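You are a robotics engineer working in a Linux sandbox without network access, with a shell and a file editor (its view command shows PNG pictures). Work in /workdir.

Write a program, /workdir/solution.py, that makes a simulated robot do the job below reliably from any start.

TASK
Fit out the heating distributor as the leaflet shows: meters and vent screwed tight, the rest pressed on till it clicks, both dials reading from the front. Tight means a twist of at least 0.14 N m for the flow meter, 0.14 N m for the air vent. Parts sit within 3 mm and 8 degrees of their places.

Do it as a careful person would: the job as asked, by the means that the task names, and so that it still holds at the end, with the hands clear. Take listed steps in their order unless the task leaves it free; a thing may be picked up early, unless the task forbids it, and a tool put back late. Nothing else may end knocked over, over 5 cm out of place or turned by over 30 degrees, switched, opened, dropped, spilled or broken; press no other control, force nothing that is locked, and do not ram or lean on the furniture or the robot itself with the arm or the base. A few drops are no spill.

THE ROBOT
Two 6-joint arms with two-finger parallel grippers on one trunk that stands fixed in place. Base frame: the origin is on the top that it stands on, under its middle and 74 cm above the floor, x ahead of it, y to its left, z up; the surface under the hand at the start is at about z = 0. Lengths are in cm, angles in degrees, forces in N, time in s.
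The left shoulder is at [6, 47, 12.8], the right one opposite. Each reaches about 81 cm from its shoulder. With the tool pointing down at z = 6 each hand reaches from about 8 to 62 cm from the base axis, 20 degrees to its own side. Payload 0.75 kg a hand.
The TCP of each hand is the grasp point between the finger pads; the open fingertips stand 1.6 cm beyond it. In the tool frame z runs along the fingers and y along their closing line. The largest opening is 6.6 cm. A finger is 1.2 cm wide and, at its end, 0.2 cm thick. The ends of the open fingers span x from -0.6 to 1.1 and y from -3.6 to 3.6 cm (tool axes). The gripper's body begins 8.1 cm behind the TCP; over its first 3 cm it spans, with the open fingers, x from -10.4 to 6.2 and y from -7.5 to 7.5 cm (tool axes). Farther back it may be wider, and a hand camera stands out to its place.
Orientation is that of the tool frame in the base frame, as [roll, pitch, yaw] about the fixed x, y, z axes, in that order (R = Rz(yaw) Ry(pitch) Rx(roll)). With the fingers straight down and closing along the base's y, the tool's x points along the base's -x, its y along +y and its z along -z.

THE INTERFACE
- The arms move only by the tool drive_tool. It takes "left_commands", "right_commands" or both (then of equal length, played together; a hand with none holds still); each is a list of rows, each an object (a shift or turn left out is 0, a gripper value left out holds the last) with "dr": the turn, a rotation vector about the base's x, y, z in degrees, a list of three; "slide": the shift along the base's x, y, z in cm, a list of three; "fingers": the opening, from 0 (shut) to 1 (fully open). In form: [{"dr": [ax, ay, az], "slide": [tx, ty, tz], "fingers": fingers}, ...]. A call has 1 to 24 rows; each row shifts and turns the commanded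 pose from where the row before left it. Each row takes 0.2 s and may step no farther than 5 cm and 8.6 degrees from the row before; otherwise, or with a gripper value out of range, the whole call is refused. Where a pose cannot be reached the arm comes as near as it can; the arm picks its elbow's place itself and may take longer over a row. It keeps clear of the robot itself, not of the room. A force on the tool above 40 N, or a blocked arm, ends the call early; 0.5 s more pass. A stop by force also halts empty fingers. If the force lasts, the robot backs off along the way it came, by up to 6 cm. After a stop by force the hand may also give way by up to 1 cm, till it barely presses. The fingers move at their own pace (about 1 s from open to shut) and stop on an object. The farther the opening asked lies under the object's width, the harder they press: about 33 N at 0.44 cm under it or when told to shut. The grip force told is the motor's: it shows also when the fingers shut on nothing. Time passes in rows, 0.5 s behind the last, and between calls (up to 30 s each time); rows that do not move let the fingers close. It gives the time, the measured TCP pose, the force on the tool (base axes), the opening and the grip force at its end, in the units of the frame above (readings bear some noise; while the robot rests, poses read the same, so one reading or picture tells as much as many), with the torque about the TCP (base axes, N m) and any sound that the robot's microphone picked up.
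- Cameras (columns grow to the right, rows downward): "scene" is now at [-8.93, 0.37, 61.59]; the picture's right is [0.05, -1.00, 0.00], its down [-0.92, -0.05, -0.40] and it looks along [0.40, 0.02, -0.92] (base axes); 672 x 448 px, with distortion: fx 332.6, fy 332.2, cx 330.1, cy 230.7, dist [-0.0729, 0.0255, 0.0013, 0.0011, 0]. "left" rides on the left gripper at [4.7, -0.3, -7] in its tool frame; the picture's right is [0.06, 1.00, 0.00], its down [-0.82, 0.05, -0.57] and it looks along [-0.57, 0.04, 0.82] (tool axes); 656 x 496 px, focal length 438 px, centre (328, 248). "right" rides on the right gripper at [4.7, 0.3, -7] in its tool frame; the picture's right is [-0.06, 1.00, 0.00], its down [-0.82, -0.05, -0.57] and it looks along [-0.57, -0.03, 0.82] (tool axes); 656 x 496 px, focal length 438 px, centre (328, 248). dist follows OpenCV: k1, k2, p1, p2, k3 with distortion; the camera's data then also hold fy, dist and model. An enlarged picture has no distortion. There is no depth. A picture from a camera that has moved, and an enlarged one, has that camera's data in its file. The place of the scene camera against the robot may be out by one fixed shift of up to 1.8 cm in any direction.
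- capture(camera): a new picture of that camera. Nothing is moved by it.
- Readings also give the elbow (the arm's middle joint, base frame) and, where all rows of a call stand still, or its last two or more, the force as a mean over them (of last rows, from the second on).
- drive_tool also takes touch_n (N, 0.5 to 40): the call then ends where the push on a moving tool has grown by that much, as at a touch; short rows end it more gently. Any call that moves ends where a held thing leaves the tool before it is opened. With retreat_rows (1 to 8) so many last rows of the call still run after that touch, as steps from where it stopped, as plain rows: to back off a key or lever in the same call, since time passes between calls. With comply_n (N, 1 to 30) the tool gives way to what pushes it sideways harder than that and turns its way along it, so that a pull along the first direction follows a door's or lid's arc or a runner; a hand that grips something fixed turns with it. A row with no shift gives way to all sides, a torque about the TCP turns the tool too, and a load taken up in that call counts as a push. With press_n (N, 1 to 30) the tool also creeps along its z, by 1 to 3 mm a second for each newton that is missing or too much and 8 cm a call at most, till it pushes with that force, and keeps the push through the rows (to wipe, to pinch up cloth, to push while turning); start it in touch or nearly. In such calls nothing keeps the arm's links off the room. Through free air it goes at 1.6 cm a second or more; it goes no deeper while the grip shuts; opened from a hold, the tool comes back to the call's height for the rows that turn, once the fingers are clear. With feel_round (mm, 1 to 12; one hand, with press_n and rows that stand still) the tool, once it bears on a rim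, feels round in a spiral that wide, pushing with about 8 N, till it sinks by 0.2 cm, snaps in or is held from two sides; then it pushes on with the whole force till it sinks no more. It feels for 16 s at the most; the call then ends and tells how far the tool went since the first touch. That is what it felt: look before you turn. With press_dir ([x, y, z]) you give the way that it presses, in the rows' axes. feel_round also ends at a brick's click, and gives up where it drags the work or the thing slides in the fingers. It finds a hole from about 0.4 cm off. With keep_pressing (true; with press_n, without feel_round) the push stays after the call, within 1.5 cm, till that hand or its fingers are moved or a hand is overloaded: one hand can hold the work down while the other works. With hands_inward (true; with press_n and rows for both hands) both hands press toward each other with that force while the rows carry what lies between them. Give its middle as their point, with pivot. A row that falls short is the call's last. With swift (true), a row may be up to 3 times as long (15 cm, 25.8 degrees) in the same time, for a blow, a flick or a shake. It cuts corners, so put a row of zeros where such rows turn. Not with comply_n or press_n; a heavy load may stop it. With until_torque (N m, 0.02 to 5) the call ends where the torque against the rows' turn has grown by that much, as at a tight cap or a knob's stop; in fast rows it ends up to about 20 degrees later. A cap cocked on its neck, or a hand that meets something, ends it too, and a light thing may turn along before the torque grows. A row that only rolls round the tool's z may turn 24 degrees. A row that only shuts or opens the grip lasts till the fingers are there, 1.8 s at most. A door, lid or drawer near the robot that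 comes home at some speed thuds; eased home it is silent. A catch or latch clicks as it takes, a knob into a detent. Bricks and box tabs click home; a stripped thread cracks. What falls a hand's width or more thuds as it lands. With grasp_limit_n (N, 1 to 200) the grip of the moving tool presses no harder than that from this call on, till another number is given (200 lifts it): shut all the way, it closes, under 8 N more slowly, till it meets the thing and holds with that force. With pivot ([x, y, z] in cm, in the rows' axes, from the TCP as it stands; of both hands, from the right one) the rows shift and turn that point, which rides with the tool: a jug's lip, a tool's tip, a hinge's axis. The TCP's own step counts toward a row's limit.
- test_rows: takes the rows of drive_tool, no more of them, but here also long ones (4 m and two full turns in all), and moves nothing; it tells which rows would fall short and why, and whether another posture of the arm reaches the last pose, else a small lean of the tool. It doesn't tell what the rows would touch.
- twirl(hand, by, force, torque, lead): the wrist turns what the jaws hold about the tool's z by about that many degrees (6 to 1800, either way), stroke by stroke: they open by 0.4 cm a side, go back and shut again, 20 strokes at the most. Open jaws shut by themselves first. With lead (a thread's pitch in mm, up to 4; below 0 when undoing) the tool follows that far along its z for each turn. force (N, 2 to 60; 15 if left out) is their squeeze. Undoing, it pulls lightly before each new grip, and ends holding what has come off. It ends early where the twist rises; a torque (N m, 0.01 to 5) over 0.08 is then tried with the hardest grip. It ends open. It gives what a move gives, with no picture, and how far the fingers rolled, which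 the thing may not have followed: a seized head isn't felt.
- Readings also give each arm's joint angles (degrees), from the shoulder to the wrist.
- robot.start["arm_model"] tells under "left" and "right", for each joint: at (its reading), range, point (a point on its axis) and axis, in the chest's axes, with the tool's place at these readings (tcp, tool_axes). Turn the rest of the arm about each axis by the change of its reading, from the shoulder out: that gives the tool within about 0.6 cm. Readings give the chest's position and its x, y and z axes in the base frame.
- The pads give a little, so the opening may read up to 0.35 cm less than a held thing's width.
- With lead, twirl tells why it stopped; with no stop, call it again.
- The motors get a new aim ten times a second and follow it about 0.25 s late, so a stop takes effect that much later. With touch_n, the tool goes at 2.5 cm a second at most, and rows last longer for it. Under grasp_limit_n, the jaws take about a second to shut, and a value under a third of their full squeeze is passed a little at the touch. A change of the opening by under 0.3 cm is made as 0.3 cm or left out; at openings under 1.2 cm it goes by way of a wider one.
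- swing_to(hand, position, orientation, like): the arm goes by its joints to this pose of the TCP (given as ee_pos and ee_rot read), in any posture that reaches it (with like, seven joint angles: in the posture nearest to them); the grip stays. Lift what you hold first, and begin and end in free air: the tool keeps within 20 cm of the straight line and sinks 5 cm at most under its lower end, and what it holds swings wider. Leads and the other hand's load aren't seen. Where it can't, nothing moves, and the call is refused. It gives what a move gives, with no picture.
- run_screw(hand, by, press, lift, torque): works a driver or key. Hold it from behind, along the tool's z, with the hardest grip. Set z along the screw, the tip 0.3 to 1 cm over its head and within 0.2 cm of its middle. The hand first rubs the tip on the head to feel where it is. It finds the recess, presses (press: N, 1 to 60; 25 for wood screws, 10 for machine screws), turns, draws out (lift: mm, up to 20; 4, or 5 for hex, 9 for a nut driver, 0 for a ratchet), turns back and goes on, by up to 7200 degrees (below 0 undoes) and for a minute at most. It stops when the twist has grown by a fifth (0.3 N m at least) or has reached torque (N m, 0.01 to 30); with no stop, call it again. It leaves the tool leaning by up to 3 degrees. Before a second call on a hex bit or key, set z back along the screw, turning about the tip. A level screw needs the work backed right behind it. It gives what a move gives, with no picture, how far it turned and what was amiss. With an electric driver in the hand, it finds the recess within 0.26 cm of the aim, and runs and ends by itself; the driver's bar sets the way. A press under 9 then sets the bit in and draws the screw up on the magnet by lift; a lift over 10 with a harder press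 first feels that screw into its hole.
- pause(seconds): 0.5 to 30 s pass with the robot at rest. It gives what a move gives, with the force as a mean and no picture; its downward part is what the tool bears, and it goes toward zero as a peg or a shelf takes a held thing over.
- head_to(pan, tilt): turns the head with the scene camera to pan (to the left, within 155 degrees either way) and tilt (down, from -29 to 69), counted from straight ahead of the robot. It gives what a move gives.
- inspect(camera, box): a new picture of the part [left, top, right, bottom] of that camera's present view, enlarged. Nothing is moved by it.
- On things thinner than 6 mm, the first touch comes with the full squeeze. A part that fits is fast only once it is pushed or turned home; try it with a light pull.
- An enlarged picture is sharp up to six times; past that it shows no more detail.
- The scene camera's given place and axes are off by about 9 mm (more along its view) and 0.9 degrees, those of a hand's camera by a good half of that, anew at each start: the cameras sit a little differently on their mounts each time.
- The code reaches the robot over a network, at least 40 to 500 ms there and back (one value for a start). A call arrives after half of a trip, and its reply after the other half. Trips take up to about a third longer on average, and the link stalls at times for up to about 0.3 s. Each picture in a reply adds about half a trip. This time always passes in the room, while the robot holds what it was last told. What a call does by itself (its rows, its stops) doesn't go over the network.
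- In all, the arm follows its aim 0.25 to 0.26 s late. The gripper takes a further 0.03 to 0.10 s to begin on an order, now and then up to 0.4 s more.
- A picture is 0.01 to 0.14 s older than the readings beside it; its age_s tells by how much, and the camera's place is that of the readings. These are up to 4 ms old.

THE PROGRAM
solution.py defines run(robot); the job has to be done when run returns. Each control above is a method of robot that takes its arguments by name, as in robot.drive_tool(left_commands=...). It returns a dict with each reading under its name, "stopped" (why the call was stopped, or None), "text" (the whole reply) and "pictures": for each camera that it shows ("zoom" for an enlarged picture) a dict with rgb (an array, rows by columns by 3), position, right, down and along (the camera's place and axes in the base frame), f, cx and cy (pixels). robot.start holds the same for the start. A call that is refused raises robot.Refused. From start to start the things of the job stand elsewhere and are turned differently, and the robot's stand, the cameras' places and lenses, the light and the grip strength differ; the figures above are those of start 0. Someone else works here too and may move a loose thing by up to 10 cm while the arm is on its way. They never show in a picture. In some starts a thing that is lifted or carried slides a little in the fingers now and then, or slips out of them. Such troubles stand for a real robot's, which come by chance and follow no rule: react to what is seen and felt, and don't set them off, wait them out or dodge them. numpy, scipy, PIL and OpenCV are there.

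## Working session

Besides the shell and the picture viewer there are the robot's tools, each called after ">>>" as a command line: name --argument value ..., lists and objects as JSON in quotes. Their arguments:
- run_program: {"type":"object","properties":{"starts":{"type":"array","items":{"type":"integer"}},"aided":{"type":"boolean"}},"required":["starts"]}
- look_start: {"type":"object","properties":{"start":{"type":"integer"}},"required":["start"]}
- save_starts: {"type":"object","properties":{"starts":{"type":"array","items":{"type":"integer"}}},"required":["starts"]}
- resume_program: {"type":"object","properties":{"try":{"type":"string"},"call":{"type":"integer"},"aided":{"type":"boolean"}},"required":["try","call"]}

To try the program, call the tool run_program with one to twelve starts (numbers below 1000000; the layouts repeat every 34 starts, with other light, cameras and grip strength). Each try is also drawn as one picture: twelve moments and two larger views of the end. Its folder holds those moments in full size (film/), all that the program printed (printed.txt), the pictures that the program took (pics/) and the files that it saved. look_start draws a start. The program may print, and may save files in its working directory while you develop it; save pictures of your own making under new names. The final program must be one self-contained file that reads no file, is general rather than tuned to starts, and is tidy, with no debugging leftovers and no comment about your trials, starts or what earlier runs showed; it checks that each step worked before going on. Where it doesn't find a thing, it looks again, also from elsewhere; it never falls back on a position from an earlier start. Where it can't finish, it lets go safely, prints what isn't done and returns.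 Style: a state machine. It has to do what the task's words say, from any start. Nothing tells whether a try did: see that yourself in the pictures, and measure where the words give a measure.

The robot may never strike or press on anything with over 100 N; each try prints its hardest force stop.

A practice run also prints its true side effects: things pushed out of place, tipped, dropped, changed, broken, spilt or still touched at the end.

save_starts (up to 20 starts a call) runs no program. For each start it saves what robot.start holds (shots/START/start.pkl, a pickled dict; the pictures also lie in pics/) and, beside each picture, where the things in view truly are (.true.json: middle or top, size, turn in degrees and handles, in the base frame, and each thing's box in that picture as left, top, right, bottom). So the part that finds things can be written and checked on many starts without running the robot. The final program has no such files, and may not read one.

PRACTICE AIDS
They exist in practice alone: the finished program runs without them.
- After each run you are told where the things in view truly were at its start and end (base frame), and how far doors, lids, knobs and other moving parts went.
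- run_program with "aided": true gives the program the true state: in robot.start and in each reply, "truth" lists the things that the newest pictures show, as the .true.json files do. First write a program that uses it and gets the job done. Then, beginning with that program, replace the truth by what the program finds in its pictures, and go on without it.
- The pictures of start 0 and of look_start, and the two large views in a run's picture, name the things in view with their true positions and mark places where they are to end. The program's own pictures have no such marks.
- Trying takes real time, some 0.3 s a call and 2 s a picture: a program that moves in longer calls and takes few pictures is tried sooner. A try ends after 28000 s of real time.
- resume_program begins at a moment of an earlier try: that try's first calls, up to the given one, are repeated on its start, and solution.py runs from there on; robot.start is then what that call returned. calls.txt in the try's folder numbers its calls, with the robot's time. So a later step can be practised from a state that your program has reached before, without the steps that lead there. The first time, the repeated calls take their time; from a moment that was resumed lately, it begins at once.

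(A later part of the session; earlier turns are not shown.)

```bash
cd /workdir && cat src/g_*.py src/h_*.py
```

```text
# ----------------------------------------------------------------- the world

# How far a part may be from where it is thought to be, as shifts and turns.
ROUGHLY, NEARLY = [0.6, 0.6, 0.2, 6, 6, 6], [0.2, 0.2, 0.12, 3, 3, 3]


@dataclass(eq=False)
class Part:
    kind: Kind
    pose: np.ndarray        # in the base frame; on a seat, in the distributor's frame
    trust: float = 0.0
    seat: int = None
    home: bool = False
    turned: float = 0.0     # how far it has been screwed in
    refused: tuple = ()     # the seats where it didn't click, once for each time
    balked: bool = False    # whether it still sits in the last of them
    tugs: int = 0           # how often it has stuck there when it was to be lifted


def rise_of(part):
    """How far a seated part is over home."""
    return part.pose[2, 3] - part.kind.seats[part.seat][2]


def tidied(kind, frame):
    """A part's pose with y level. Hoops are the same either way up, and what nearly stands, stands."""
    axis = frame[:3, 2] * (-1 if kind in HOOPS and frame[2, 2] < 0 else 1)
    tilt = angle(axis, Z)
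    tilt = 0 if tilt < 3 else 180 if tilt > 177 else tilt
    return pose(place(frame, kind.solid.middle)) @ about(2, bearing(axis)) @ about(1, tilt) @ pose(-kind.solid.middle)


class World:
    """Where things are, as far as the cameras have told."""

    def __init__(self, calibration):
        self.calibration = calibration
        self.parts = []
        self.blanks = []        # kinds and places where a near look found nothing
        self.shunned = []       # tool poses at which something went wrong
        self.leaflet = self.distributor = self.bench = self.ground = None

    def find_sites(self, view):
        """Finds the bench and the distributor in a scene view, and tells whether both are there."""
        balance(view, pose((32, 0, 0)), [])
        bench, bench_score = find_site(view, BENCH_MARKS, np.arange(-30, 31, 1.5))
        balance(view, bench, [])
        distributor, score = find_site(view, DISTRIBUTOR_MARKS, np.arange(0, 360, 3))
        if bench_score < 0.08 or score < 0.4:
            return False
        self.calibration.set_site(BENCH, bench, 2)
        self.calibration.set_site(DISTRIBUTOR, distributor, 2)
        found = self.learn_sites(view)
        self.find_leaflet(view)
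        return found

    def learn_sites(self, view):
        found = self.calibration.see(view, DISTRIBUTOR)
        self.calibration.see(view, BENCH, [Body(DISTRIBUTOR, self.calibration.site(DISTRIBUTOR))])
        self.distributor, self.bench = self.calibration.site(DISTRIBUTOR), self.calibration.site(BENCH)
        self.ground = Terrain([Body(block, self.bench) for block in BENCH.blocks])
        return found is not None

    def find_leaflet(self, view):
        guess, _ = find_site(view, LEAFLET_MARKS, [bearing(self.bench[:3, 0])])
        prior = certainty([0.4, 0.4, 0.01, 0.05, 0.05, 0.1])
        self.leaflet = view.locate(LEAFLET_EDGES, guess, prior, self.occluders()).pose

    def seat(self, kind, index):
        return self.distributor @ pose(kind.seats[index])

    def seat_at(self, kind, frame):
        """The seat on whose axis a part at this pose is, and how far over home; else None and no end."""
        offsets = place(inverse(self.distributor), frame[:3, 3]) - kind.seats
        index = int(length(offsets[:, :2]).argmin())
        return (index, offsets[index, 2]) if length(offsets[index, :2]) < 0.8 else (None, np.inf)

    def pose_of(self, part):
        return part.pose if part.seat is None else self.distributor @ part.pose

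    def middle_of(self, part):
        return place(self.pose_of(part), part.kind.solid.middle)

    def grasp_frame(self, part):
        """The pose to grasp a part at: square on its seat, or else no lower than on the ground."""
        if part.seat is not None:
            return self.seat(part.kind, part.seat) @ pose(Z * np.clip(rise_of(part), 0, part.kind.entry))
        holes = place(self.bench, np.reshape(part.kind.holes, (-1, 3)))
        if np.any(length(holes - part.pose[:3, 3]) < 0.9):
            return part.pose
        sunk = -self.ground.headroom(place(part.pose, part.kind.solid.skin(0.5)), -0.4)
        return shifted(part.pose, Z * np.clip(sunk, 0, 0.25))

    def loose(self, kind):
        return [part for part in self.parts if part.kind is kind and part.seat is None]

    def seated(self, kind, index):
        return next((part for part in self.parts if part.kind is kind and part.seat == index), None)

    def is_home(self, kind, index):
        return any(part.home for part in self.parts if part.kind is kind and part.seat == index)

    def is_ready(self, kind, index):
        return kind not in RESTS_ON or self.is_home(RESTS_ON[kind], index)

    def is_astray(self, part):
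        """Whether a part sits where it has just failed to click, or on one that has come loose."""
        sits = part.seat is not None and not part.home
        return sits and (part.balked or not self.is_ready(part.kind, part.seat))

    def mismatch(self, part, index):
        """How unlikely a loose part is to click in a seat.

        The heads look alike, but each clicks on one valve only. They are tried in the order in which they lie.
        """
        if part.kind is not ACTUATOR:
            return 0
        before = sum(self.middle_of(other)[0] > self.middle_of(part)[0] for other in self.loose(ACTUATOR))
        turn_of_seat = sum(not self.seated(ACTUATOR, other) for other in range(index))
        return 10 * abs(before - turn_of_seat) + 40 * part.refused.count(index)

    def bodies_of(self, parts, but=()):
        return [Body(part.kind.solid, self.pose_of(part)) for part in parts if part not in but]

    def fixtures(self):
        return [Body(DISTRIBUTOR, self.distributor), *(Body(block, self.distributor) for block in DISTRIBUTOR_FEET),
                *(Body(block, np.eye(4)) for block in STANDS)]

    def bodies(self, but=()):
        """Everything that stands on the bench and the table."""
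        return [*self.fixtures(), Body(LEAFLET, self.leaflet), *self.bodies_of(self.parts, but)]

    def terrain(self, but=()):
        return Terrain([*self.fixtures(), Body(POST, np.eye(4)), *(Body(step, self.leaflet) for step in LEAFLET_STEPS),
                        *(Body(block, self.bench) for block in BENCH.blocks), *self.bodies_of(self.parts, but)])

    def occluders(self, but=()):
        return [Body(DISTRIBUTOR, self.distributor), *(Body(block, self.bench) for block in BENCH.blocks),
                *self.bodies_of(self.parts, but)]

    def prepare(self, view):
        """Balances a view's colours and learns where the distributor is now, if that shows."""
        balance(view, self.bench, self.bodies())
        self.calibration.loosen(DISTRIBUTOR, 0.12)
        fit = self.calibration.see(view, DISTRIBUTOR, self.bodies_of(self.parts))
        if fit:
            self.distributor = self.calibration.site(DISTRIBUTOR) if view.source[0] == "scene" else fit.pose
        return fit

    def track(self, view, kind, frame, prior, but=(), least=1.25):
        """A part's sighting near where it is expected, or None. Clear edges make up for paints in shadow."""
        others = self.occluders(but)
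        sighting = judged(view, kind, view.locate(kind.solid, frame, prior, others), others, in_front=True)
        return sighting if believable(sighting, 0.85 if sighting.support > 0.8 else least) else None

    def spot(self, view, part, spread, afresh=False):
        """Looks for a part near its place and takes over what is seen; `afresh`, however it may be turned."""
        kind = part.kind
        frame = self.pose_of(part)
        found = [self.track(view, kind, frame, certainty(spread, pivot=frame[:3, :3] @ kind.solid.middle), [part])]
        if afresh and part.seat is None:
            fresh = sight(view, kind, self.middle_of(part), self.bench, self.ground, self.bodies([part]))
            found.append(fresh and self.track(view, kind, fresh.pose, certainty(NEARLY), [part]))
        best = max(filter(None, found), key=merit, default=None)
        if best:
            part.trust = quality(best) + 0.3
            part.pose = tidied(kind, best.pose) if part.seat is None else inverse(self.distributor) @ best.pose
        return best is not None

    def forget(self, part):
        self.parts.remove(part)
        self.blanks.append((part.kind, self.middle_of(part)))

    def is_gone(self, view, part):
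        """Whether the part's place shows clearly, and without it."""
        fit = Fit(self.pose_of(part), 1.0, 0, None)
        sighting = judged(view, part.kind, fit, self.occluders([part]), in_front=True)
        return sighting.share > 0.6 and sighting.agreement < 0.35

    def missing(self, kind):
        return len(kind.seats) - sum(part.kind is kind for part in self.parts)

    def check_neighbours(self, view, part):
        """Brings the loose parts round this one up to date, and notices ones that were hidden."""
        for other in list(self.parts):
            near = other.seat is None and other is not part and length(self.middle_of(other) - self.middle_of(part)) < 12
            if near and not self.spot(view, other, ROUGHLY) and self.is_gone(view, other):
                self.parts.remove(other)
        self.survey(view, [kind for kind in KINDS if self.missing(kind) > 0], known=self.parts)

    def survey(self, view, kinds=KINDS, known=()):
        """Takes in the loose parts that a view shows, leaving the `known` ones as they are."""
        unsure = [part for part in self.parts if part.seat is None and part not in known]
        sightings = find_parts(view, kinds, self.bench, self.ground, self.bodies(unsure))
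        for kind in kinds:
            fresh = [Part(kind, tidied(kind, found.pose), quality(found)) for found in sightings if found.kind is kind]
            for part in fresh:
                part.trust -= 0.3 * sum(blank is kind and length(point - self.middle_of(part)) < 1.5
                                        for blank, point in self.blanks)
            for part in self.loose(kind):
                twin = next((new for new in fresh if length(self.middle_of(new) - self.middle_of(part)) < 2), None)
                if twin:
                    twin.trust, twin.refused = max(twin.trust, part.trust), part.refused
                if part in unsure and (twin or self.is_gone(view, part)):
                    self.parts.remove(part)
                elif twin:
                    fresh.remove(twin)
            self.parts += [part for part in fresh if part.trust > 1.15]
            doubtful = sorted((part for part in self.loose(kind) if part not in known), key=lambda part: part.trust)
            for part in doubtful[:max(-self.missing(kind), 0)]:
                self.parts.remove(part)


# ------------------------------------------------------------------ planning
# A grasp is the tool's pose in the part's frame. It leans from the part's axis about the line
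# that the fingers close along; spun about that axis, it is the same grasp.

LEANS = np.arange(-180, 180, 5.0)
STAND_OFF = 7.0
FINGER_POINTS = np.vstack([lattice(FINGER_CORNERS, (12, 2, 4)),
                           lattice(box((1.2, 2.75), (0.4, 4.2), (-8.1, -4.1)).corners, (2, 4, 3))])
BODY_POINTS = np.vstack([lattice(block.corners, 2 + (np.ptp(block.corners, axis=0) / 2.2).astype(int))
                         for block in HAND_BLOCKS])
# How wide a gap the fingers leave round a part, how far they then keep from other things, and what that costs.
FINGER_ROOM = ((0.55, 0.4, 0), (0.45, 0.2, 0.5), (0.35, 0, 1.5), (0.2, 0, 3))
SET_DOWN_COST, REGRASP_COST = 2.0, 1.2
SPOT_AREAS = ((20, 0), (12, 0), (19, 8), (19, -8), (11, 9), (11, -9), (24, 22), (24, -22), (31, 35), (31, -35))

Stance = namedtuple("Stance", "cost hand tool opening")


def finger_points(opening):
    points = FINGER_POINTS + Y * opening / 2
    return np.vstack([points, points * [1, -1, 1]])


def backed_off(tool, distance):
    return tool @ pose(-Z * distance)


@functools.cache
def grasps_of(kind):
    height, depth, offset, floor = kind.grip
    grasps = pose(Z * height) @ about(1, LEANS) @ POINTING_DOWN @ pose((-offset, 0, depth - FINGERTIP))
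    lowest = place_all(grasps, FINGER_CORNERS[:2])[..., 2].min(1)
    grasps[:, 2, 3] += np.maximum(floor - lowest, 0) * (np.abs(LEANS) <= 65)
    return grasps


def strain(hand, tools):
    """What it costs the arm to take up these poses. Stretched out, it can't move finely or push."""
    joints = joints_for(hand, tools)
    margins = joint_margins(joints)
    cost = 2 * np.sum(ramp(margins, 14, 0) ** 2, -1) + np.abs(joints[..., 3]) / 250 + np.abs(joints[..., 5]) / 600
    cost += 4 * ramp(joints[..., 2], 74, 31) ** 2
    return np.where(margins.min(-1) > 3, cost, np.inf)


def crowding(terrain, kind, tools):
    """What the things round the hand cost at these poses, and how far it may open there."""
    cost, opening = np.full(len(tools), np.inf), np.zeros(len(tools))
    left = np.flatnonzero(terrain.headroom(place_all(tools, finger_points(2 * kind.radius + 0.3))) > 0.05)
    body = place_all(tools[left], np.vstack([BODY_POINTS, BODY_POINTS[::3] - Z * STAND_OFF]))
    clear = terrain.headroom(body, 0.8) > 0.5
    left, snug = left[clear], 1.5 * ramp(terrain.headroom(body[clear], 1.6), 1.6, 0.4)
    for gap, margin, price in FINGER_ROOM:
        clear = terrain.headroom(place_all(tools[left], finger_points(2 * (kind.radius + gap))), margin) > 0.05
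        cost[left[clear]], opening[left[clear]] = price + snug[clear], 2 * (kind.radius + gap)
        left, snug = left[~clear], snug[~clear]
    sight_line = line((4.7, 0, -7 - STAND_OFF), (0, 0, 0), 0.7)
    return cost + 1.5 * (terrain.headroom(place_all(tools, sight_line)) < 0), opening


def rated(hand, kind, frame, grasps, terrain, step=10):
    """Costs, tool poses and openings for grasps (rows) spun round a part's axis (columns)."""
    tools = frame @ about(2, np.arange(0, 360, step)) @ grasps[:, None]
    slant, cant = angle(tools[..., :3, 2], -Z), np.degrees(np.abs(np.arcsin(np.clip(tools[..., 2, 1], -1, 1))))
    cost, opening = np.where((slant < 76) & (cant < 41), (slant / 40) ** 2 + (cant / 15) ** 2, np.inf), 0 * slant
    live = np.isfinite(cost)
    cost[live] += (strain(hand, tools[live]) + strain(hand, shifted(tools[live], 1.5 * Z))) / 2
    live = np.isfinite(cost)
    if live.any():
        extra, opening[live] = crowding(terrain, kind, tools[live])
        cost[live] += extra
    return cost, tools, opening


def longest_stroke(hand, cost, tools):
    """The indices of the longest clockwise run of spins that the arm can turn through."""
    joints, count = joints_for(hand, tools), len(tools)
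    usable = np.isfinite(cost) & (cost < cost.min() + 2)
    best, run = [], []
    for index in np.arange(2 * count, 0, -1) % count:
        if not usable[index] or (run and np.abs(joints[index] - joints[run[-1]]).max() > 35):
            run = []
        if usable[index]:
            run.append(index)
            best = max(best, run[:], key=len)
    return best[:count]


def driving_costs(hand, kind, seat, terrain):
    """What it costs with each grasp to screw or press a part home."""
    costs = np.full(len(LEANS), np.inf)
    near = np.flatnonzero(np.abs(LEANS) <= 35)
    for index, cost, tools in zip(near, *rated(hand, kind, seat, grasps_of(kind)[near], terrain)[:2]):
        if kind in TURNED:
            stroke = longest_stroke(hand, cost, tools)
            if len(stroke) > 4:
                costs[index] = cost[stroke].mean() + 25 / len(stroke) + (LEANS[index] / 10) ** 2
        else:
            costs[index] = cost.min() + (LEANS[index] / 12) ** 2
    return costs


def flat_spots(terrain, ground, reach):
    """One place in each area where the ground is flat and bare that far round."""
    ring = np.vstack([about(2, np.arange(0, 360, 10))[:, :3, 0] * radius for radius in line(0, reach, 0.5)])
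    for area in SPOT_AREAS:
        points = np.pad(area + grid(*[np.arange(-4.5, 5, 1.5)] * 2).reshape(-1, 2), ((0, 0), (0, 1)))
        points[:, 2] = ground.height(points)
        around = points[:, None] + ring
        flat = (np.abs(terrain.height(around) - points[:, 2:]).max(1) < 0.1) & (points[:, 2] < BOARD_TOP + 0.1)
        if flat.any():
            clutter = np.mean(terrain.height(points[:, None] + 2 * ring * [1, 1, 0]) > BOARD_TOP + 0.1, 1)
            yield points[flat][np.argmin((length(points[:, :2] - area) + 25 * clutter)[flat])]


def resting_poses(kind, terrain, ground, lying):
    """Poses to set a part down in on its way, each with the risk that it doesn't stay so."""
    skin, risk = kind.solid.skin(0.5), 2.0 if kind in THREADED else 0.5 if kind in DIALS else 0.0
    found = [(pose(point), risk) for point in flat_spots(terrain, ground, kind.radius + 1.2)]
    for point in flat_spots(terrain, ground, kind.solid.size + 0.8) if lying else ():
        for heading in range(0, 360, 30):
            frame = pose(point) @ about(2, heading) @ about(1, 90) @ pose(-Z * kind.grip.height)
            found.append((shifted(frame, Z * (point[2] - place(frame, skin)[:, 2].min())), 1.0))
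    return found


def squared_up(grasp):
    """The same grasp, spun so that the fingers close along the part's y."""
    return about(2, 90 - bearing(grasp[:3, 1])) @ grasp


class Plan:
    """The cheapest ways to bring a part of some kind home in one seat, by way of the table if need be."""

    def __init__(self, world, kind, index, fetch):
        self.world, self.kind, self.index, self.grasps = world, kind, index, grasps_of(kind)
        terrain = self.terrain()
        self.driving = {hand: driving_costs(hand, kind, self.seat, terrain) for hand in HANDS}
        self.regrasp = REGRASP_COST + min(costs.min() for costs in self.driving.values())
        self.finishing = {hand: np.minimum(self.driving[hand] + (np.inf if kind in TURNED else 0), self.regrasp)
                          for hand in HANDS}
        self.spots, self.onward = [], self.driving
        if fetch:
            self.add_spots(terrain, any(part.pose[2, 2] < 0.5 for part in world.loose(kind)))

    @property
    def seat(self):
        return self.world.seat(self.kind, self.index)

    def terrain(self, part=None):
        return self.world.terrain([part, self.world.seated(self.kind, self.index)])

    def add_spots(self, terrain, lying):
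        """Works out what it costs to go on from each place where a part could be set down."""
        poses = resting_poses(self.kind, terrain, self.world.ground, lying)
        costs = np.reshape([[rated(hand, self.kind, frame, self.grasps, terrain, 30)[0].min(1) for hand in HANDS]
                            for frame, _ in poses], (len(poses), len(HANDS), len(LEANS)))
        direct = onward = np.array([rated(hand, self.kind, self.seat, self.grasps, terrain, 20)[0].min(1)
                                    + self.finishing[hand] for hand in HANDS])
        for _ in range(3):
            values = np.add((costs + onward).min((1, 2)), [risk for _, risk in poses]) + SET_DOWN_COST
            onward = np.minimum(direct, (costs + values[:, None, None]).min(0, initial=np.inf))
        self.onward = dict(zip(HANDS, onward))
        self.spots = [(frame, value) for (frame, _), value in zip(poses, values) if np.isfinite(value)]

    def reluctance(self, arm, tools):
        """A small cost for a change of posture, and more for poses like those that have gone wrong."""
        cost = 0.3 * ramp(np.abs(joints_for(arm.hand, tools) - arm.joints).max(-1), 5, 40)
        for tool in self.world.shunned:
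            near = length(tools[..., :3, 3] - tool[:3, 3]) < 2.5
            cost += near * ramp(angle(tools[..., :3, 0], tool[:3, 0]), 40, 10)
        return cost

    def blindness(self, tools):
        """A cost for poses from which the hand's camera sees little of the distributor."""
        ahead = np.sum((tools[..., :3, 3] - self.world.distributor[:3, 3]) * tools[..., :3, 0] * [1, 1, 0], -1)
        return 1.5 * ramp(ahead, -3, -11)

    def best_pick(self, part, arms):
        """The cheapest way to take hold of a part, with the cost of all that follows."""
        terrain, frame, choices = self.terrain(part), self.world.grasp_frame(part), []
        for hand, arm in arms.items():
            cost, tools, opening = rated(hand, self.kind, frame, self.grasps, terrain)
            cost += self.onward[hand][:, None] + self.reluctance(arm, tools)
            best = np.unravel_index(cost.argmin(), cost.shape)
            choices.append(Stance(cost[best], hand, tools[best], opening[best]))
        return min(choices, key=lambda stance: stance.cost)

    def best_drop(self, part, arm, grasp, seat_allowed=True):
        """The stance at the cheapest place for a held part, and whether that is the seat."""
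        terrain, choices = self.terrain(part), []
        targets = [(self.seat, self.finishing[arm.hand][nearest_lean(grasp)], True)] if seat_allowed else []
        tips = place(grasp, finger_points(2 * self.kind.radius))
        for frame, value in self.spots:
            if terrain.headroom(place(frame, self.kind.solid.skin(0.5)), 0.8) > -0.1:
                short = np.clip(0.15 - terrain.headroom(place(frame, tips)), 0, 0.6)
                targets.append((shifted(frame, short * Z), value + 3 * short, False))
        for frame, value, is_seat in targets:
            (cost,), (tools,), (opening,) = rated(arm.hand, self.kind, frame, grasp[None], terrain)
            cost += value + self.reluctance(arm, tools) + is_seat * self.blindness(tools)
            best = cost.argmin()
            choices.append((Stance(cost[best], arm.hand, tools[best], opening[best]), is_seat))
        return min(choices, key=lambda choice: choice[0].cost, default=(Stance(np.inf, None, None, None), False))

    def any_drop(self, part, arm, grasp):
        """A stance to let a held part go just over bare ground, however it then comes to lie."""
        terrain, reach = self.terrain(part), self.kind.solid.size + 1
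        held = place(inverse(grasp), self.kind.solid.skin(0.5))
        middle, points = held.mean(0), np.vstack([held, finger_points(arm.opening + 1)])
        spins, leans = np.arange(0, 360, 20.0), np.arange(-40, 41, 10.0)
        turns = (about(2, spins) @ about(1, leans)[:, None] @ POINTING_DOWN @ pose(-middle)).reshape(-1, 4, 4)
        tools = np.array([pose(point) @ turns for point in flat_spots(terrain, self.world.ground, reach)])
        tools[..., 2, 3] += 0.1 - terrain.headroom(place_all(tools, points))
        tilts = angle((tools @ inverse(grasp))[..., :3, 2], Z)
        cost = strain(arm.hand, tools) + np.abs(tilts[..., None] - self.kind.tilts[0]).min(-1) / 10
        cost += tools[..., 2, 3] + 20 * (terrain.headroom(place_all(tools, BODY_POINTS), 0.8) < 0.5)
        best = np.unravel_index(cost.argmin(), cost.shape)
        return Stance(cost[best], arm.hand, tools[best], 2 * self.kind.radius + 1)

    def best_stroke(self, part):
        """The hand, the grasp, the clockwise run of spins and the opening to turn a seated part with."""
        hand = min(HANDS, key=lambda hand: self.driving[hand].min())
        grasp = self.grasps[self.driving[hand].argmin()]
        (cost,), (tools,), (opening,) = rated(hand, self.kind, self.seat, grasp[None], self.terrain(part))
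        run = longest_stroke(hand, cost, tools)
        return hand, grasp, 10.0 * (run[0] - np.arange(len(run))), opening[run].min()


def on_top(kind, seat, tool):
    """The tool's pose, turned like this one, with its fingertips on a part that is home."""
    tip = (0.35 - 0.35 * np.clip(tool[2, 0] / 0.15, -1, 1), 0, FINGERTIP)
    return shifted(tool, place(seat, kind.tread[1] * Z) - place(tool, tip))


def nearest_lean(grasp):
    return np.abs(wrap(LEANS - np.degrees(np.arctan2(grasp[2, 0], -grasp[2, 2])))).argmin()


def way(hand, joints, goal, points, terrain):
    """A path of joint angles to a tool pose that keeps these points of the hand clear, as low as may be."""
    start, choices = tool_at(hand, joints), []
    for height, detour in itertools.product((0, 5, 8, 11, 14, 17, 20, 24, 28), (False, True)):
        up, over = (shifted(tool, Z * max(0, height - place(tool, points)[:, 2].min())) for tool in (start, goal))
        stops = [joints_toward(hand, up), joints_toward(hand, over)]
        if detour:
            middle = (stops[0] + stops[1]) / 2
            bent = joints_for(hand, pose((*SHOULDER[hand][:2], height + 4)) @ pose(36 * X) @ POINTING_DOWN)
            stops.insert(1, np.r_[middle[0], bent[1:5], middle[5]])
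        trail = np.vstack([line(a, b, 2.5) for a, b in zip(stops, stops[1:])])
        room = terrain.headroom(place_all(tool_at(hand, trail), points), 1.4).min()
        choices.append((room, [*straight(hand, start, up), *stops[1:], *straight(hand, over, goal)]))
        if room > 1.5:
            break
    return max(choices, key=lambda choice: choice[0])[1]


def looking_at(hand, point, distance, spin=0, lean=0):
    """A tool pose from which the hand's camera sees a point, leaning outward."""
    facing = pose(point) @ about(2, bearing(np.subtract(point, SHOULDER[hand])) + spin) @ about(1, -lean)
    return within_reach(hand, facing @ POINTING_DOWN @ pose((0.3 * distance - 4.7, 0, 7 - 0.95 * distance)))
```

```bash
cd /workdir && sed -n 1,270p src/i_*.py
```

```text
# ------------------------------------------------------------------- the job

PARKED = {hand: pose((26, SHOULDER[hand][1], 26)) @ POINTING_DOWN for hand in HANDS}
FIRM_GRIP, LIGHT_GRIP = 200, 7      # N
SCREW_GRIP = 16                     # N; this grip slips at a twist that is tight but safe
TIGHT = 0.185                       # N m as read: the 0.14 asked for, and the wrist's own friction
LEAD, THREAD = 0.15 / 360, 1080     # cm for each degree, and degrees until a thread is home
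PECKS = [(0, 0, 0)] * 3 + [0.09 * about(2, spin)[:3, 0] for spin in (0, 180, 90, 270)]
MOST_SETBACKS = 14


class Job:
    """The state machine. Each state is a method that returns the next one."""

    def __init__(self, robot):
        self.robot = robot
        self.calibration = Calibration(robot.start)
        self.world = World(self.calibration)
        self.arms = {hand: Arm(robot, hand, self.calibration) for hand in HANDS}
        self.arm = self.arms["left"]        # the one at work; the other is parked
        self.task = None                    # the kind and the seat that are being worked on
        self.plan = self.part = self.stance = None
        self.grasp = None                   # the tool's pose in the frame of the part that it holds
        self.stroke = None                  # the grasp and the run of spins that a part is turned with
        self.setbacks = Counter()

    def run(self):
        state = self.get_bearings
        while state:
            try:
                self.heed_pops()
                state = state()
            except (Mishap, self.robot.Refused) as mishap:
                state = self.after(state, mishap)

    def after(self, state, mishap):
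        print(f"{state.__name__}: {mishap}")
        self.setbacks[self.task] += 1
        if self.setbacks[self.task] > MOST_SETBACKS + 4:
            return self.report if state == self.finish else self.finish
        if self.stance and self.stance.tool is not None:
            self.world.shunned.append(self.stance.tool)
        return self.get_bearings if self.task is None else self.recover

    def heed_pops(self):
        """What has popped off under the hand is no longer home."""
        clipped = [part for part in self.world.parts if part.home and part.kind not in THREADED]
        if self.arm.clicks < 0 and clipped:
            min(clipped, key=lambda part: length((self.world.pose_of(part) - self.arm.tool)[:2, 3])).home = False
        self.arm.clicks = max(self.arm.clicks, 0)

    # ---- means

    def travel(self, goal, opening=None):
        """Takes the hand and what it holds over everything else to a pose."""
        points = [BODY_POINTS, finger_points(max(self.arm.opening, opening or 0))[::2]]
        if self.grasp is not None:
            points.append(place(inverse(self.grasp), self.part.kind.solid.skin(1.0)))
        terrain = self.world.terrain([self.part] if self.grasp is not None else [])
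        self.arm.follow(way(self.arm.hand, self.arm.joints, goal, np.vstack(points), terrain), opening)

    def park(self):
        if self.arm.miss(PARKED[self.arm.hand]) > 4:
            self.travel(PARKED[self.arm.hand])

    def use(self, hand):
        if hand != self.arm.hand:
            self.park()
            self.arm = self.arms[hand]

    def look(self):
        view = self.arm.look()
        if self.grasp is not None and self.part.seat is None:
            self.part.pose = self.arm.tool @ inverse(self.grasp)
        self.world.prepare(view)
        return view

    def scene(self, pan=0):
        """A sharp view of the whole table from the head."""
        self.robot.head_to(pan=pan, tilt=62)
        whole = self.robot.capture(camera="scene")["pictures"]["scene"]
        tiles = [self.robot.inspect(camera="scene", box=[left, top, left + 224, top + 149])["pictures"]["zoom"]
                 for top in (80, 229) for left in (0, 224, 448)]
        return self.calibration.view(mosaic(whole, tiles), "scene", camera_pose(whole))

    def survey(self):
        self.park()
        view = self.scene()
        self.world.prepare(view)
        self.world.survey(view)
        return view

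    def holds_part(self):
        return -0.45 < self.arm.opening - 2 * self.part.kind.radius < 0.15

    def check_hold(self, view, slack):
        """Sees how the part lies in the fingers. It may have slid by about `slack` cm."""
        if not self.holds_part():
            raise Mishap(f"the {self.part.kind.name} isn't between the fingers")
        tool = self.arm.tool
        frame = tool @ inverse(self.grasp)
        for spread in (slack, 3 * slack):
            prior = certainty([spread, 0.04, spread, 1.0, 18 * spread, 1.0], tool[:3, :3], place(tool, Z) - frame[:3, 3])
            sighting = self.world.track(view, self.part.kind, frame, prior, [self.part], least=1.05)
            if sighting:
                self.grasp = squared_up(inverse(sighting.pose) @ tool)
                self.part.pose = tool @ inverse(self.grasp)
                return True
        return False

    def close_on(self, goal, frame, force):
        """Takes hold of the part, whose pose is `frame`, with the tool at the goal."""
        arm = self.arm
        if arm.miss(goal) > 1:
            arm.glide(backed_off(goal, 0.9))
            arm.glide(goal, pace=0.4)
        arm.settle(goal, 0.6, 1)
        if arm.miss(goal) > 0.6:
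            raise Mishap("something is in the fingers' way")
        arm.settle(goal, 0.13)
        tool = arm.tool
        arm.fingers(0, grasp_limit_n=force)
        if not self.holds_part():
            raise Mishap(f"the fingers didn't close on the {self.part.kind.name}")
        self.grasp = squared_up(inverse(frame) @ tool)
        if self.part.seat is None:
            self.grasp[1, 3] = 0

    def draw_off(self, goal, frame):
        """Lifts the part from its seat, with a grip too light to pull what is under it along if that will do."""
        arm, part = self.arm, self.part
        self.close_on(goal, frame, LIGHT_GRIP * (1 + part.tugs))
        part.seat, part.tugs = None, part.tugs + 1
        arm.glide(shifted(arm.tool, (part.kind.mouth + 0.4) * Z), pace=0.15, free=False)
        self.check_hold(self.look(), 0.5)
        if self.world.seat_at(part.kind, part.pose)[1] < part.kind.mouth:
            raise Mishap(f"the {part.kind.name} sticks on its seat")
        part.balked, part.tugs, self.grasp[1, 3] = False, 0, 0
        arm.fingers(0, grasp_limit_n=FIRM_GRIP)

    def let_go(self, seat=None):
        """Opens the hand, backs off and looks."""
        arm, part = self.arm, self.part
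        frame, part.seat = arm.tool @ inverse(self.grasp), seat
        part.pose = tidied(part.kind, frame) if seat is None else inverse(self.world.distributor) @ frame
        if seat is not None:
            part.pose[2, 3] -= min(rise_of(part), 0)
        self.grasp = None
        arm.fingers(self.stance.opening)
        arm.glide(backed_off(arm.tool, 1.5), backed_off(arm.tool, STAND_OFF))
        return self.look()

    def over_seat(self, rise):
        """The tool's pose with the held part square over its seat, spun as the stance has it."""
        seat = self.plan.seat
        spin = bearing(seat[:3, :3].T @ self.stance.tool[:3, 1]) - 90
        return seat @ pose(Z * rise) @ about(2, spin) @ self.grasp

    def offset(self):
        """Where the held part is, as seen from its seat."""
        return (inverse(self.plan.seat) @ self.arm.tool @ inverse(self.grasp))[:3, 3]

    def bear_down(self, goal, forces, enough):
        """Pushes on the part over its seat, harder and harder, until that is enough."""
        for force in forces:
            if not enough():
                with suppress(Overload):
                    self.arm.push(goal, -force * Z, place(self.plan.seat, self.part.kind.grip.height * Z))

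    def check_seated(self, view):
        """Looks at a part that was let go on its seat; one that lies askew there counts as loose."""
        part, world = self.part, self.world
        if not any(world.spot(view, part, spread) for spread in ([0.15, 0.15, 0.3, 4, 4, 4], [0.3, 0.3, 0.8, 10, 10, 4])):
            return False
        aside = length(part.pose[:2, 3] - part.kind.seats[part.seat][:2])
        askew = aside > 0.45 or angle(part.pose[:3, 2], Z) > 14 or rise_of(part) > part.kind.mouth + 0.1
        if askew and not (part.kind is COLLAR and aside < 0.7 and rise_of(part) < 3):
            part.pose, part.seat, part.balked = tidied(part.kind, world.pose_of(part)), None, False
            self.setbacks[self.task] += 1
        return True

    def come_to(self, tool):
        """Hovers over the seated part and looks at it. Gives the view if the part is in its seat."""
        self.travel(backed_off(tool, STAND_OFF - 2), self.stance.opening)
        view = self.look()
        return view if self.check_seated(view) and self.part.seat is not None else None

    def sweep(self, frame, grasp, start, end, lead=0.0, **options):
        """Spins the hand about a part's axis."""
        spins = line(start, end, 7.4)[1:]
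        self.arm.follow([joints_toward(self.arm.hand, frame @ pose(Z * lead * (spin - start)) @ about(2, spin) @ grasp)
                         for spin in spins], **options)

    def misturn(self, view):
        """By how much the seated dial has to be turned to read from the front, or None."""
        frame = faced(view, self.part.kind, self.world.pose_of(self.part))
        return None if frame is None else wrap(bearing(self.plan.seat[:3, 0]) - bearing(frame[:3, 0]))

    def open_tasks(self):
        """The seats that are to be filled next: those of the first kind in the leaflet that has any left."""
        world = self.world
        tasks = [(kind, index) for kind in KINDS for index in range(len(kind.seats))
                 if world.is_ready(kind, index) and not world.is_home(kind, index)
                 and self.setbacks[kind, index] <= MOST_SETBACKS]
        return [task for task in tasks if task[0] is tasks[0][0]]

    def next_task(self, tasks, stray):
        """For a stray part the seat that it has been tried in least; else the one farthest from the supply."""
        world = self.world
        if stray:
            free = [task for task in tasks if task[0] is stray.kind and world.seated(*task) in (None, stray)]
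            return min(free, key=lambda task: stray.refused.count(task[1]), default=(stray.kind, stray.seat))
        if self.task in tasks:
            return self.task
        supply = SHOULDER["left" if sum(part.pose[1, 3] for part in world.loose(tasks[0][0])) > 0 else "right"]
        return max(tasks, key=lambda task: length(world.seat(*task)[:3, 3] - supply))

    # ---- states

    def get_bearings(self):
        """Finds the furniture and the parts, and learns the errors of cameras and joints."""
        world = self.world
        for hand, arm in self.arms.items():
            self.calibration.see_fingers(self.robot.start["pictures"][hand], hand)
            arm.follow([joints_for(hand, PARKED[hand])])
        for pan in (0, 12, -12):
            scene = self.scene(pan)
            if world.find_sites(scene):
                break
        else:
            print("The distributor can't be found.")
            return self.report
        world.survey(scene)
        for hand, side in zip(HANDS, (1, -1)):
            self.use(hand)
            middle = world.distributor[:3, 3] + 8 * Z
            for shift, distance, spin, lean in (((0, 5), 25, 0, 10), ((0, 7), 20, 45, 0), ((-2, 3), 20, -40, 20)):
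                self.travel(looking_at(hand, middle + (shift[0], side * shift[1], 0), distance, spin, lean))
                world.learn_sites(self.arm.look())
            self.travel(looking_at(hand, (30, side * 32, 1), 32))
            world.learn_sites(self.arm.look())
        scene.camera = self.calibration.camera(*scene.source)
        world.learn_sites(scene)
        world.find_leaflet(scene)
        world.parts.clear()
        world.survey(scene)
        return self.choose

    def choose(self):
        """Takes up the next seat in the leaflet's order, and the part that is easiest to bring there."""
        world = self.world
        for arm in self.arms.values():
            arm.clicks = 0
        tasks, stray = self.open_tasks(), next(filter(world.is_astray, world.parts), None)
        if not tasks and not stray:
            return self.finish
        self.task = kind, index = self.next_task(tasks, stray)
        seated = None if stray else world.seated(kind, index)
        parts = [stray or seated] if stray or seated else world.loose(kind)
        if not parts:
            return self.search
        self.plan = Plan(world, kind, index, fetch=not seated)
        stances = {part: self.plan.best_pick(part, self.arms) for part in parts}
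        self.part = min(parts, key=lambda part: stances[part].cost - part.trust + world.mismatch(part, index))
        self.stance = stances[self.part]
        if np.isinf(self.stance.cost):
            self.part = self.stance = None
            self.survey()
            raise Mishap(f"no way to take hold of a {self.task[0].name}")
        if not seated:
```

```bash
cd /workdir && sed -n 271,530p src/i_*.py
```

```text
            return self.approach
        return self.turn if seated.kind in TURNED else self.press_on_top

    def search(self):
        """Looks for a part from the head, and then with the hands from all over the table."""
        world, kind = self.world, self.task[0]
        self.survey()
        tour = [(hand, (x, side * y, 1)) for hand, side in zip(HANDS, (1, -1))
                for x, y in ((46, 44), (47, 26), (43, 7), (24, 8), (10, 22), (28, 30), (30, 52))]
        for hand, point in tour[::1 if kind in (METER, *HOOPS) else -1]:
            if world.loose(kind):
                return self.choose
            self.use(hand)
            self.travel(looking_at(hand, point, 30), FULL_OPENING)
            world.survey(self.look(), [kind for kind in KINDS if world.missing(kind) > 0], known=list(world.parts))
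        if not world.loose(kind):
            world.blanks.clear()
            self.setbacks[self.task] += 5
        return self.choose

    def approach(self):
        """Hovers over the part and looks at it from near by."""
        for _ in range(3):
            self.use(self.stance.hand)
            self.travel(backed_off(self.stance.tool, STAND_OFF), self.stance.opening)
            view = self.look()
            if not self.world.spot(view, self.part, ROUGHLY, afresh=True):
                return self.lost
            self.world.check_neighbours(view, self.part)
            self.stance = self.plan.best_pick(self.part, self.arms)
            if np.isinf(self.stance.cost):
                break
            if self.stance.hand == self.arm.hand and self.arm.miss(backed_off(self.stance.tool, STAND_OFF)) < 2:
                return self.pick
        raise Mishap(f"no way to take hold of this {self.part.kind.name}")

    def lost(self):
        self.world.forget(self.part)
        self.part = None
        self.setbacks[self.task] += 0.7
        self.survey()
        return self.choose

    def pick(self):
        arm, world, part = self.arm, self.world, self.part
        before = world.grasp_frame(part)
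        arm.glide(backed_off(self.stance.tool, STAND_OFF - 1), backed_off(self.stance.tool, 3),
                  opening=self.stance.opening)
        if not world.spot(self.look(), part, NEARLY):
            raise Mishap(f"the {part.kind.name} isn't where it was")
        frame, grip = world.grasp_frame(part), part.kind.grip.height * Z
        change = pose(place(frame, grip), turn_between(before[:3, 2], frame[:3, 2])) @ pose(-place(before, grip))
        if part.seat is None:
            self.close_on(change @ self.stance.tool, frame, FIRM_GRIP)
        else:
            self.draw_off(change @ self.stance.tool, frame)
        arm.glide(shifted(arm.tool, max(3, part.kind.entry - 1) * Z), pace=0.5)
        self.check_hold(self.look(), 0.2)
        return self.carry

    def carry(self):
        """Brings the held part over its seat, or over a place on the table to take it anew from."""
        kind = self.part.kind
        for attempt in range(4):
            stance, is_seat = self.plan.best_drop(self.part, self.arm, self.grasp, self.task in self.open_tasks())
            if np.isinf(stance.cost):
                return self.put_away
            self.stance, over = stance, shifted(stance.tool, Z * (kind.entry + 1.5 if is_seat else 2.5))
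            if attempt and self.arm.miss(over) < 1.5:
                return self.perch if is_seat else self.set_down
            self.travel(over)
            self.check_hold(self.look(), 0.35)
        return self.put_away

    def put_away(self):
        """Brings a part that can't go on as it is held over some bare place."""
        self.setbacks[self.task] += 1
        self.stance = self.plan.any_drop(self.part, self.arm, self.grasp)
        self.travel(shifted(self.stance.tool, 2.5 * Z))
        return self.set_down

    def set_down(self):
        goal = self.stance.tool
        self.arm.glide(shifted(goal, 0.6 * Z))
        self.arm.settle(shifted(goal, 0.5 * Z), 0.2, 2)
        self.arm.glide(shifted(goal, -0.2 * Z), pace=0.2, free=False)
        self.setbacks[self.task] += 0.6
        return self.choose if self.world.spot(self.let_go(), self.part, ROUGHLY, afresh=True) else self.lost

    def perch(self):
        """Lowers the held part into its seat, lifting it and aiming again if it lands on the rim."""
        arm, kind = self.arm, self.part.kind
        if self.offset()[2] > kind.entry:
            arm.settle(self.over_seat(kind.entry + 0.6), 0.25, upright=0.4)
        for aside in PECKS:
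            arm.glide(shifted(self.over_seat(kind.mouth + 0.45), aside))
            self.check_hold(self.look(), 0.15)
            if arm.clicks < 0:
                raise Mishap(f"something has popped off under the {kind.name}")
            arm.settle(shifted(self.over_seat(kind.mouth + 0.3), aside), 0.08, upright=0.35)
            with suppress(Overload):
                arm.glide(shifted(self.over_seat(kind.mouth - 0.65), aside), pace=0.2, free=False)
                if self.offset()[2] < kind.mouth - (0.05 if kind.tread else 0.2):
                    arm.glide(self.over_seat(kind.perch - 0.55), pace=0.2, free=False)
                    self.bear_down(self.over_seat(kind.perch - 0.3), (2, 4, 7, 11) if kind.tread else (2, 4),
                                   lambda: self.offset()[2] < kind.perch)
            if self.offset()[2] < kind.perch:
                break
        else:
            raise Mishap(f"the {kind.name} doesn't go into its seat")
        if arm.clicked and kind.tread or self.plan.finishing[arm.hand][nearest_lean(self.grasp)] < self.plan.regrasp:
            return self.press
        return self.choose if self.check_seated(self.let_go(self.plan.index)) else self.lost

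    def press(self):
        """Pushes the held part straight down until it clicks, as hard as the grip allows."""
        arm = self.arm
        self.bear_down(self.over_seat(0.05), (6, 11, 16, 19), lambda: arm.clicked or self.offset()[2] < -0.25)
        if self.offset()[2] > self.part.kind.mouth:
            raise Mishap(f"the {self.part.kind.name} has come out of its seat")
        return self.pressed(self.let_go(self.plan.index))

    def press_on_top(self):
        """Pushes a part that rests in its seat home with the fingertips."""
        part, kind = self.part, self.part.kind
        self.use(self.stance.hand)
        arm = self.arm
        if not self.come_to(shifted(on_top(kind, self.plan.seat, self.stance.tool), rise_of(part) * Z)):
            return self.lost if part.seat is not None else self.choose
        goal = on_top(kind, self.plan.seat, self.stance.tool)
        over = shifted(goal, (max(rise_of(part), 0) + 0.5) * Z)
        arm.glide(shifted(over, 0.5 * Z), opening=2 * kind.tread[0])
        arm.settle(over, 0.12, upright=0.4)
        arm.glide(shifted(goal, -0.2 * Z), pace=0.2, free=False)
        self.bear_down(goal, range(12, 33 if part.seat in part.refused else 25, 4), lambda: arm.clicked)
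        if not arm.clicked:
            part.balked, part.refused = True, (*part.refused, part.seat)
        arm.glide(shifted(arm.tool, Z), backed_off(goal, STAND_OFF), pace=0.5)
        arm.fingers(self.stance.opening)
        part.pose[2, 3] -= rise_of(part)
        return self.pressed(self.look())

    def pressed(self, view):
        """A part is home if it has clicked and isn't seen to stand proud."""
        part, seen = self.part, self.check_seated(view)
        part.home = self.arm.clicked and part.seat is not None and rise_of(part) < 0.45
        if not part.home:
            self.setbacks[self.task] += 1.5
        return self.choose if seen or part.home else self.lost

    def turn(self):
        """Prepares to turn a part that rests in its seat."""
        hand, grasp, spins, opening = self.plan.best_stroke(self.part)
        self.use(hand)
        self.stroke = grasp, spins
        self.stance = Stance(0, hand, self.world.grasp_frame(self.part) @ about(2, spins[0]) @ grasp, opening)
        return self.screw if self.part.kind in THREADED else self.face

    def screw(self):
        """Screws the part in stroke by stroke, until the fingers slip on it at a tight twist."""
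        arm, part, (grasp, spins) = self.arm, self.part, self.stroke
        if not self.come_to(self.stance.tool):
            return self.lost if part.seat is not None else self.choose
        rise, tight = np.clip(rise_of(part), 0, part.kind.perch), 0
        while tight < 2:
            if part.turned > 2.5 * THREAD:
                part.turned = 0
                raise Mishap(f"the {part.kind.name} doesn't get tight")
            frame, spin = self.plan.seat @ pose(Z * rise), spins[0]
            self.close_on(frame @ about(2, spin) @ grasp, frame, SCREW_GRIP + 4 * (part.turned > 1.4 * THREAD))
            held = about(2, -spin) @ inverse(frame) @ arm.tool
            while spin > spins[-1] and tight < 2:
                step = min(12 if tight else 30 if part.turned > THREAD - 130 else 80, spin - spins[-1])
                self.sweep(self.plan.seat @ pose(Z * (rise - 0.1)), held, spin, spin - step, LEAD, free=False)
                spin, rise, part.turned = spin - step, max(rise - LEAD * step, 0), part.turned + step
                tight = tight + 1 if arm.torque[2] > TIGHT else 0
            if tight < 2:
                self.grasp = None
                arm.fingers(self.stance.opening)
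                self.sweep(self.plan.seat @ pose(Z * rise), grasp, spin, spins[0])
                self.look()
        self.check_seated(self.let_go(part.seat))
        part.home = part.seat is not None and rise_of(part) < 0.3
        if not part.home:
            raise Mishap(f"the {part.kind.name} is tight but not home")
        return self.choose

    def face(self):
        """Turns a dial in its socket until it reads from the front, and keeps hold of it."""
        arm, part, (grasp, spins) = self.arm, self.part, self.stroke
        middle, half = spins.mean(), np.ptp(spins) / 2
        spin = middle
        for _ in range(6):
            view = self.come_to(self.world.grasp_frame(part) @ about(2, spin) @ grasp)
            if not view:
                return self.lost if part.seat is not None else self.choose
            wrong = self.misturn(view)
            if wrong is None:
                spin = middle + half * (0.6 if spin <= middle else -0.6)
                continue
            step = np.clip(wrong, -2 * half, 2 * half)
            start = np.clip(middle - step / 2, middle - half, middle + half)
            frame = self.world.grasp_frame(part)
            self.sweep(frame, backed_off(grasp, STAND_OFF - 2), spin, start)
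            self.close_on(frame @ about(2, start) @ grasp, frame, FIRM_GRIP)
            held, spin = about(2, -start) @ inverse(frame) @ arm.tool, start + step
            self.sweep(frame, held, start, spin, free=False)
            part.pose = inverse(self.world.distributor) @ arm.tool @ inverse(self.grasp)
            wrong = self.misturn(self.look())
            if wrong is not None and abs(wrong) < 12:
                self.stance = self.stance._replace(tool=frame @ about(2, spin + wrong) @ held)
                return self.press
            self.let_go(part.seat)
        raise Mishap(f"the {part.kind.name} can't be turned to the front")

    def recover(self):
        """Gets the hand clear after a mishap, and takes stock."""
        arm, part = self.arm, self.part
        if self.grasp is not None and self.holds_part():
            frame = arm.tool @ inverse(self.grasp)
            seat, rise = self.world.seat_at(part.kind, frame)
            if rise < (part.kind.mouth if part.balked else part.kind.perch):
                view = self.let_go(seat)
                return self.pressed(view) if part.kind.tread else self.choose
            part.pose, part.seat, part.balked = frame, None, False
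            arm.glide(shifted(arm.tool, Z * max(1, part.kind.entry + 1 - rise)), pace=0.5)
            self.check_hold(self.look(), 0.5)
            return self.carry if self.setbacks[self.task] % 4 < 3 else self.put_away
        dropped = self.grasp is not None and part.seat is None
        self.grasp = None
        if part in self.world.parts:
            arm.fingers(max(arm.opening, 2 * part.kind.radius + 0.8))
            arm.glide(backed_off(arm.tool, 4), pace=0.5)
        return self.lost if dropped else self.choose

    def finish(self):
        """Sets down what is still held and takes both hands clear."""
        if self.grasp is not None and self.holds_part():
            if self.part.seat is None:
                self.put_away()
                self.arm.glide(self.stance.tool, pace=0.2, free=False)
            self.let_go(self.part.seat)
        self.park()
        return self.report

    def report(self):
        undone = [f"{kind.name} {index + 1}" for kind in KINDS for index in range(len(kind.seats))
                  if not self.world.is_home(kind, index)]
        print("Not done: " + ", ".join(undone) if undone else "The distributor is fitted out.")


def run(robot):
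    Job(robot).run()
```

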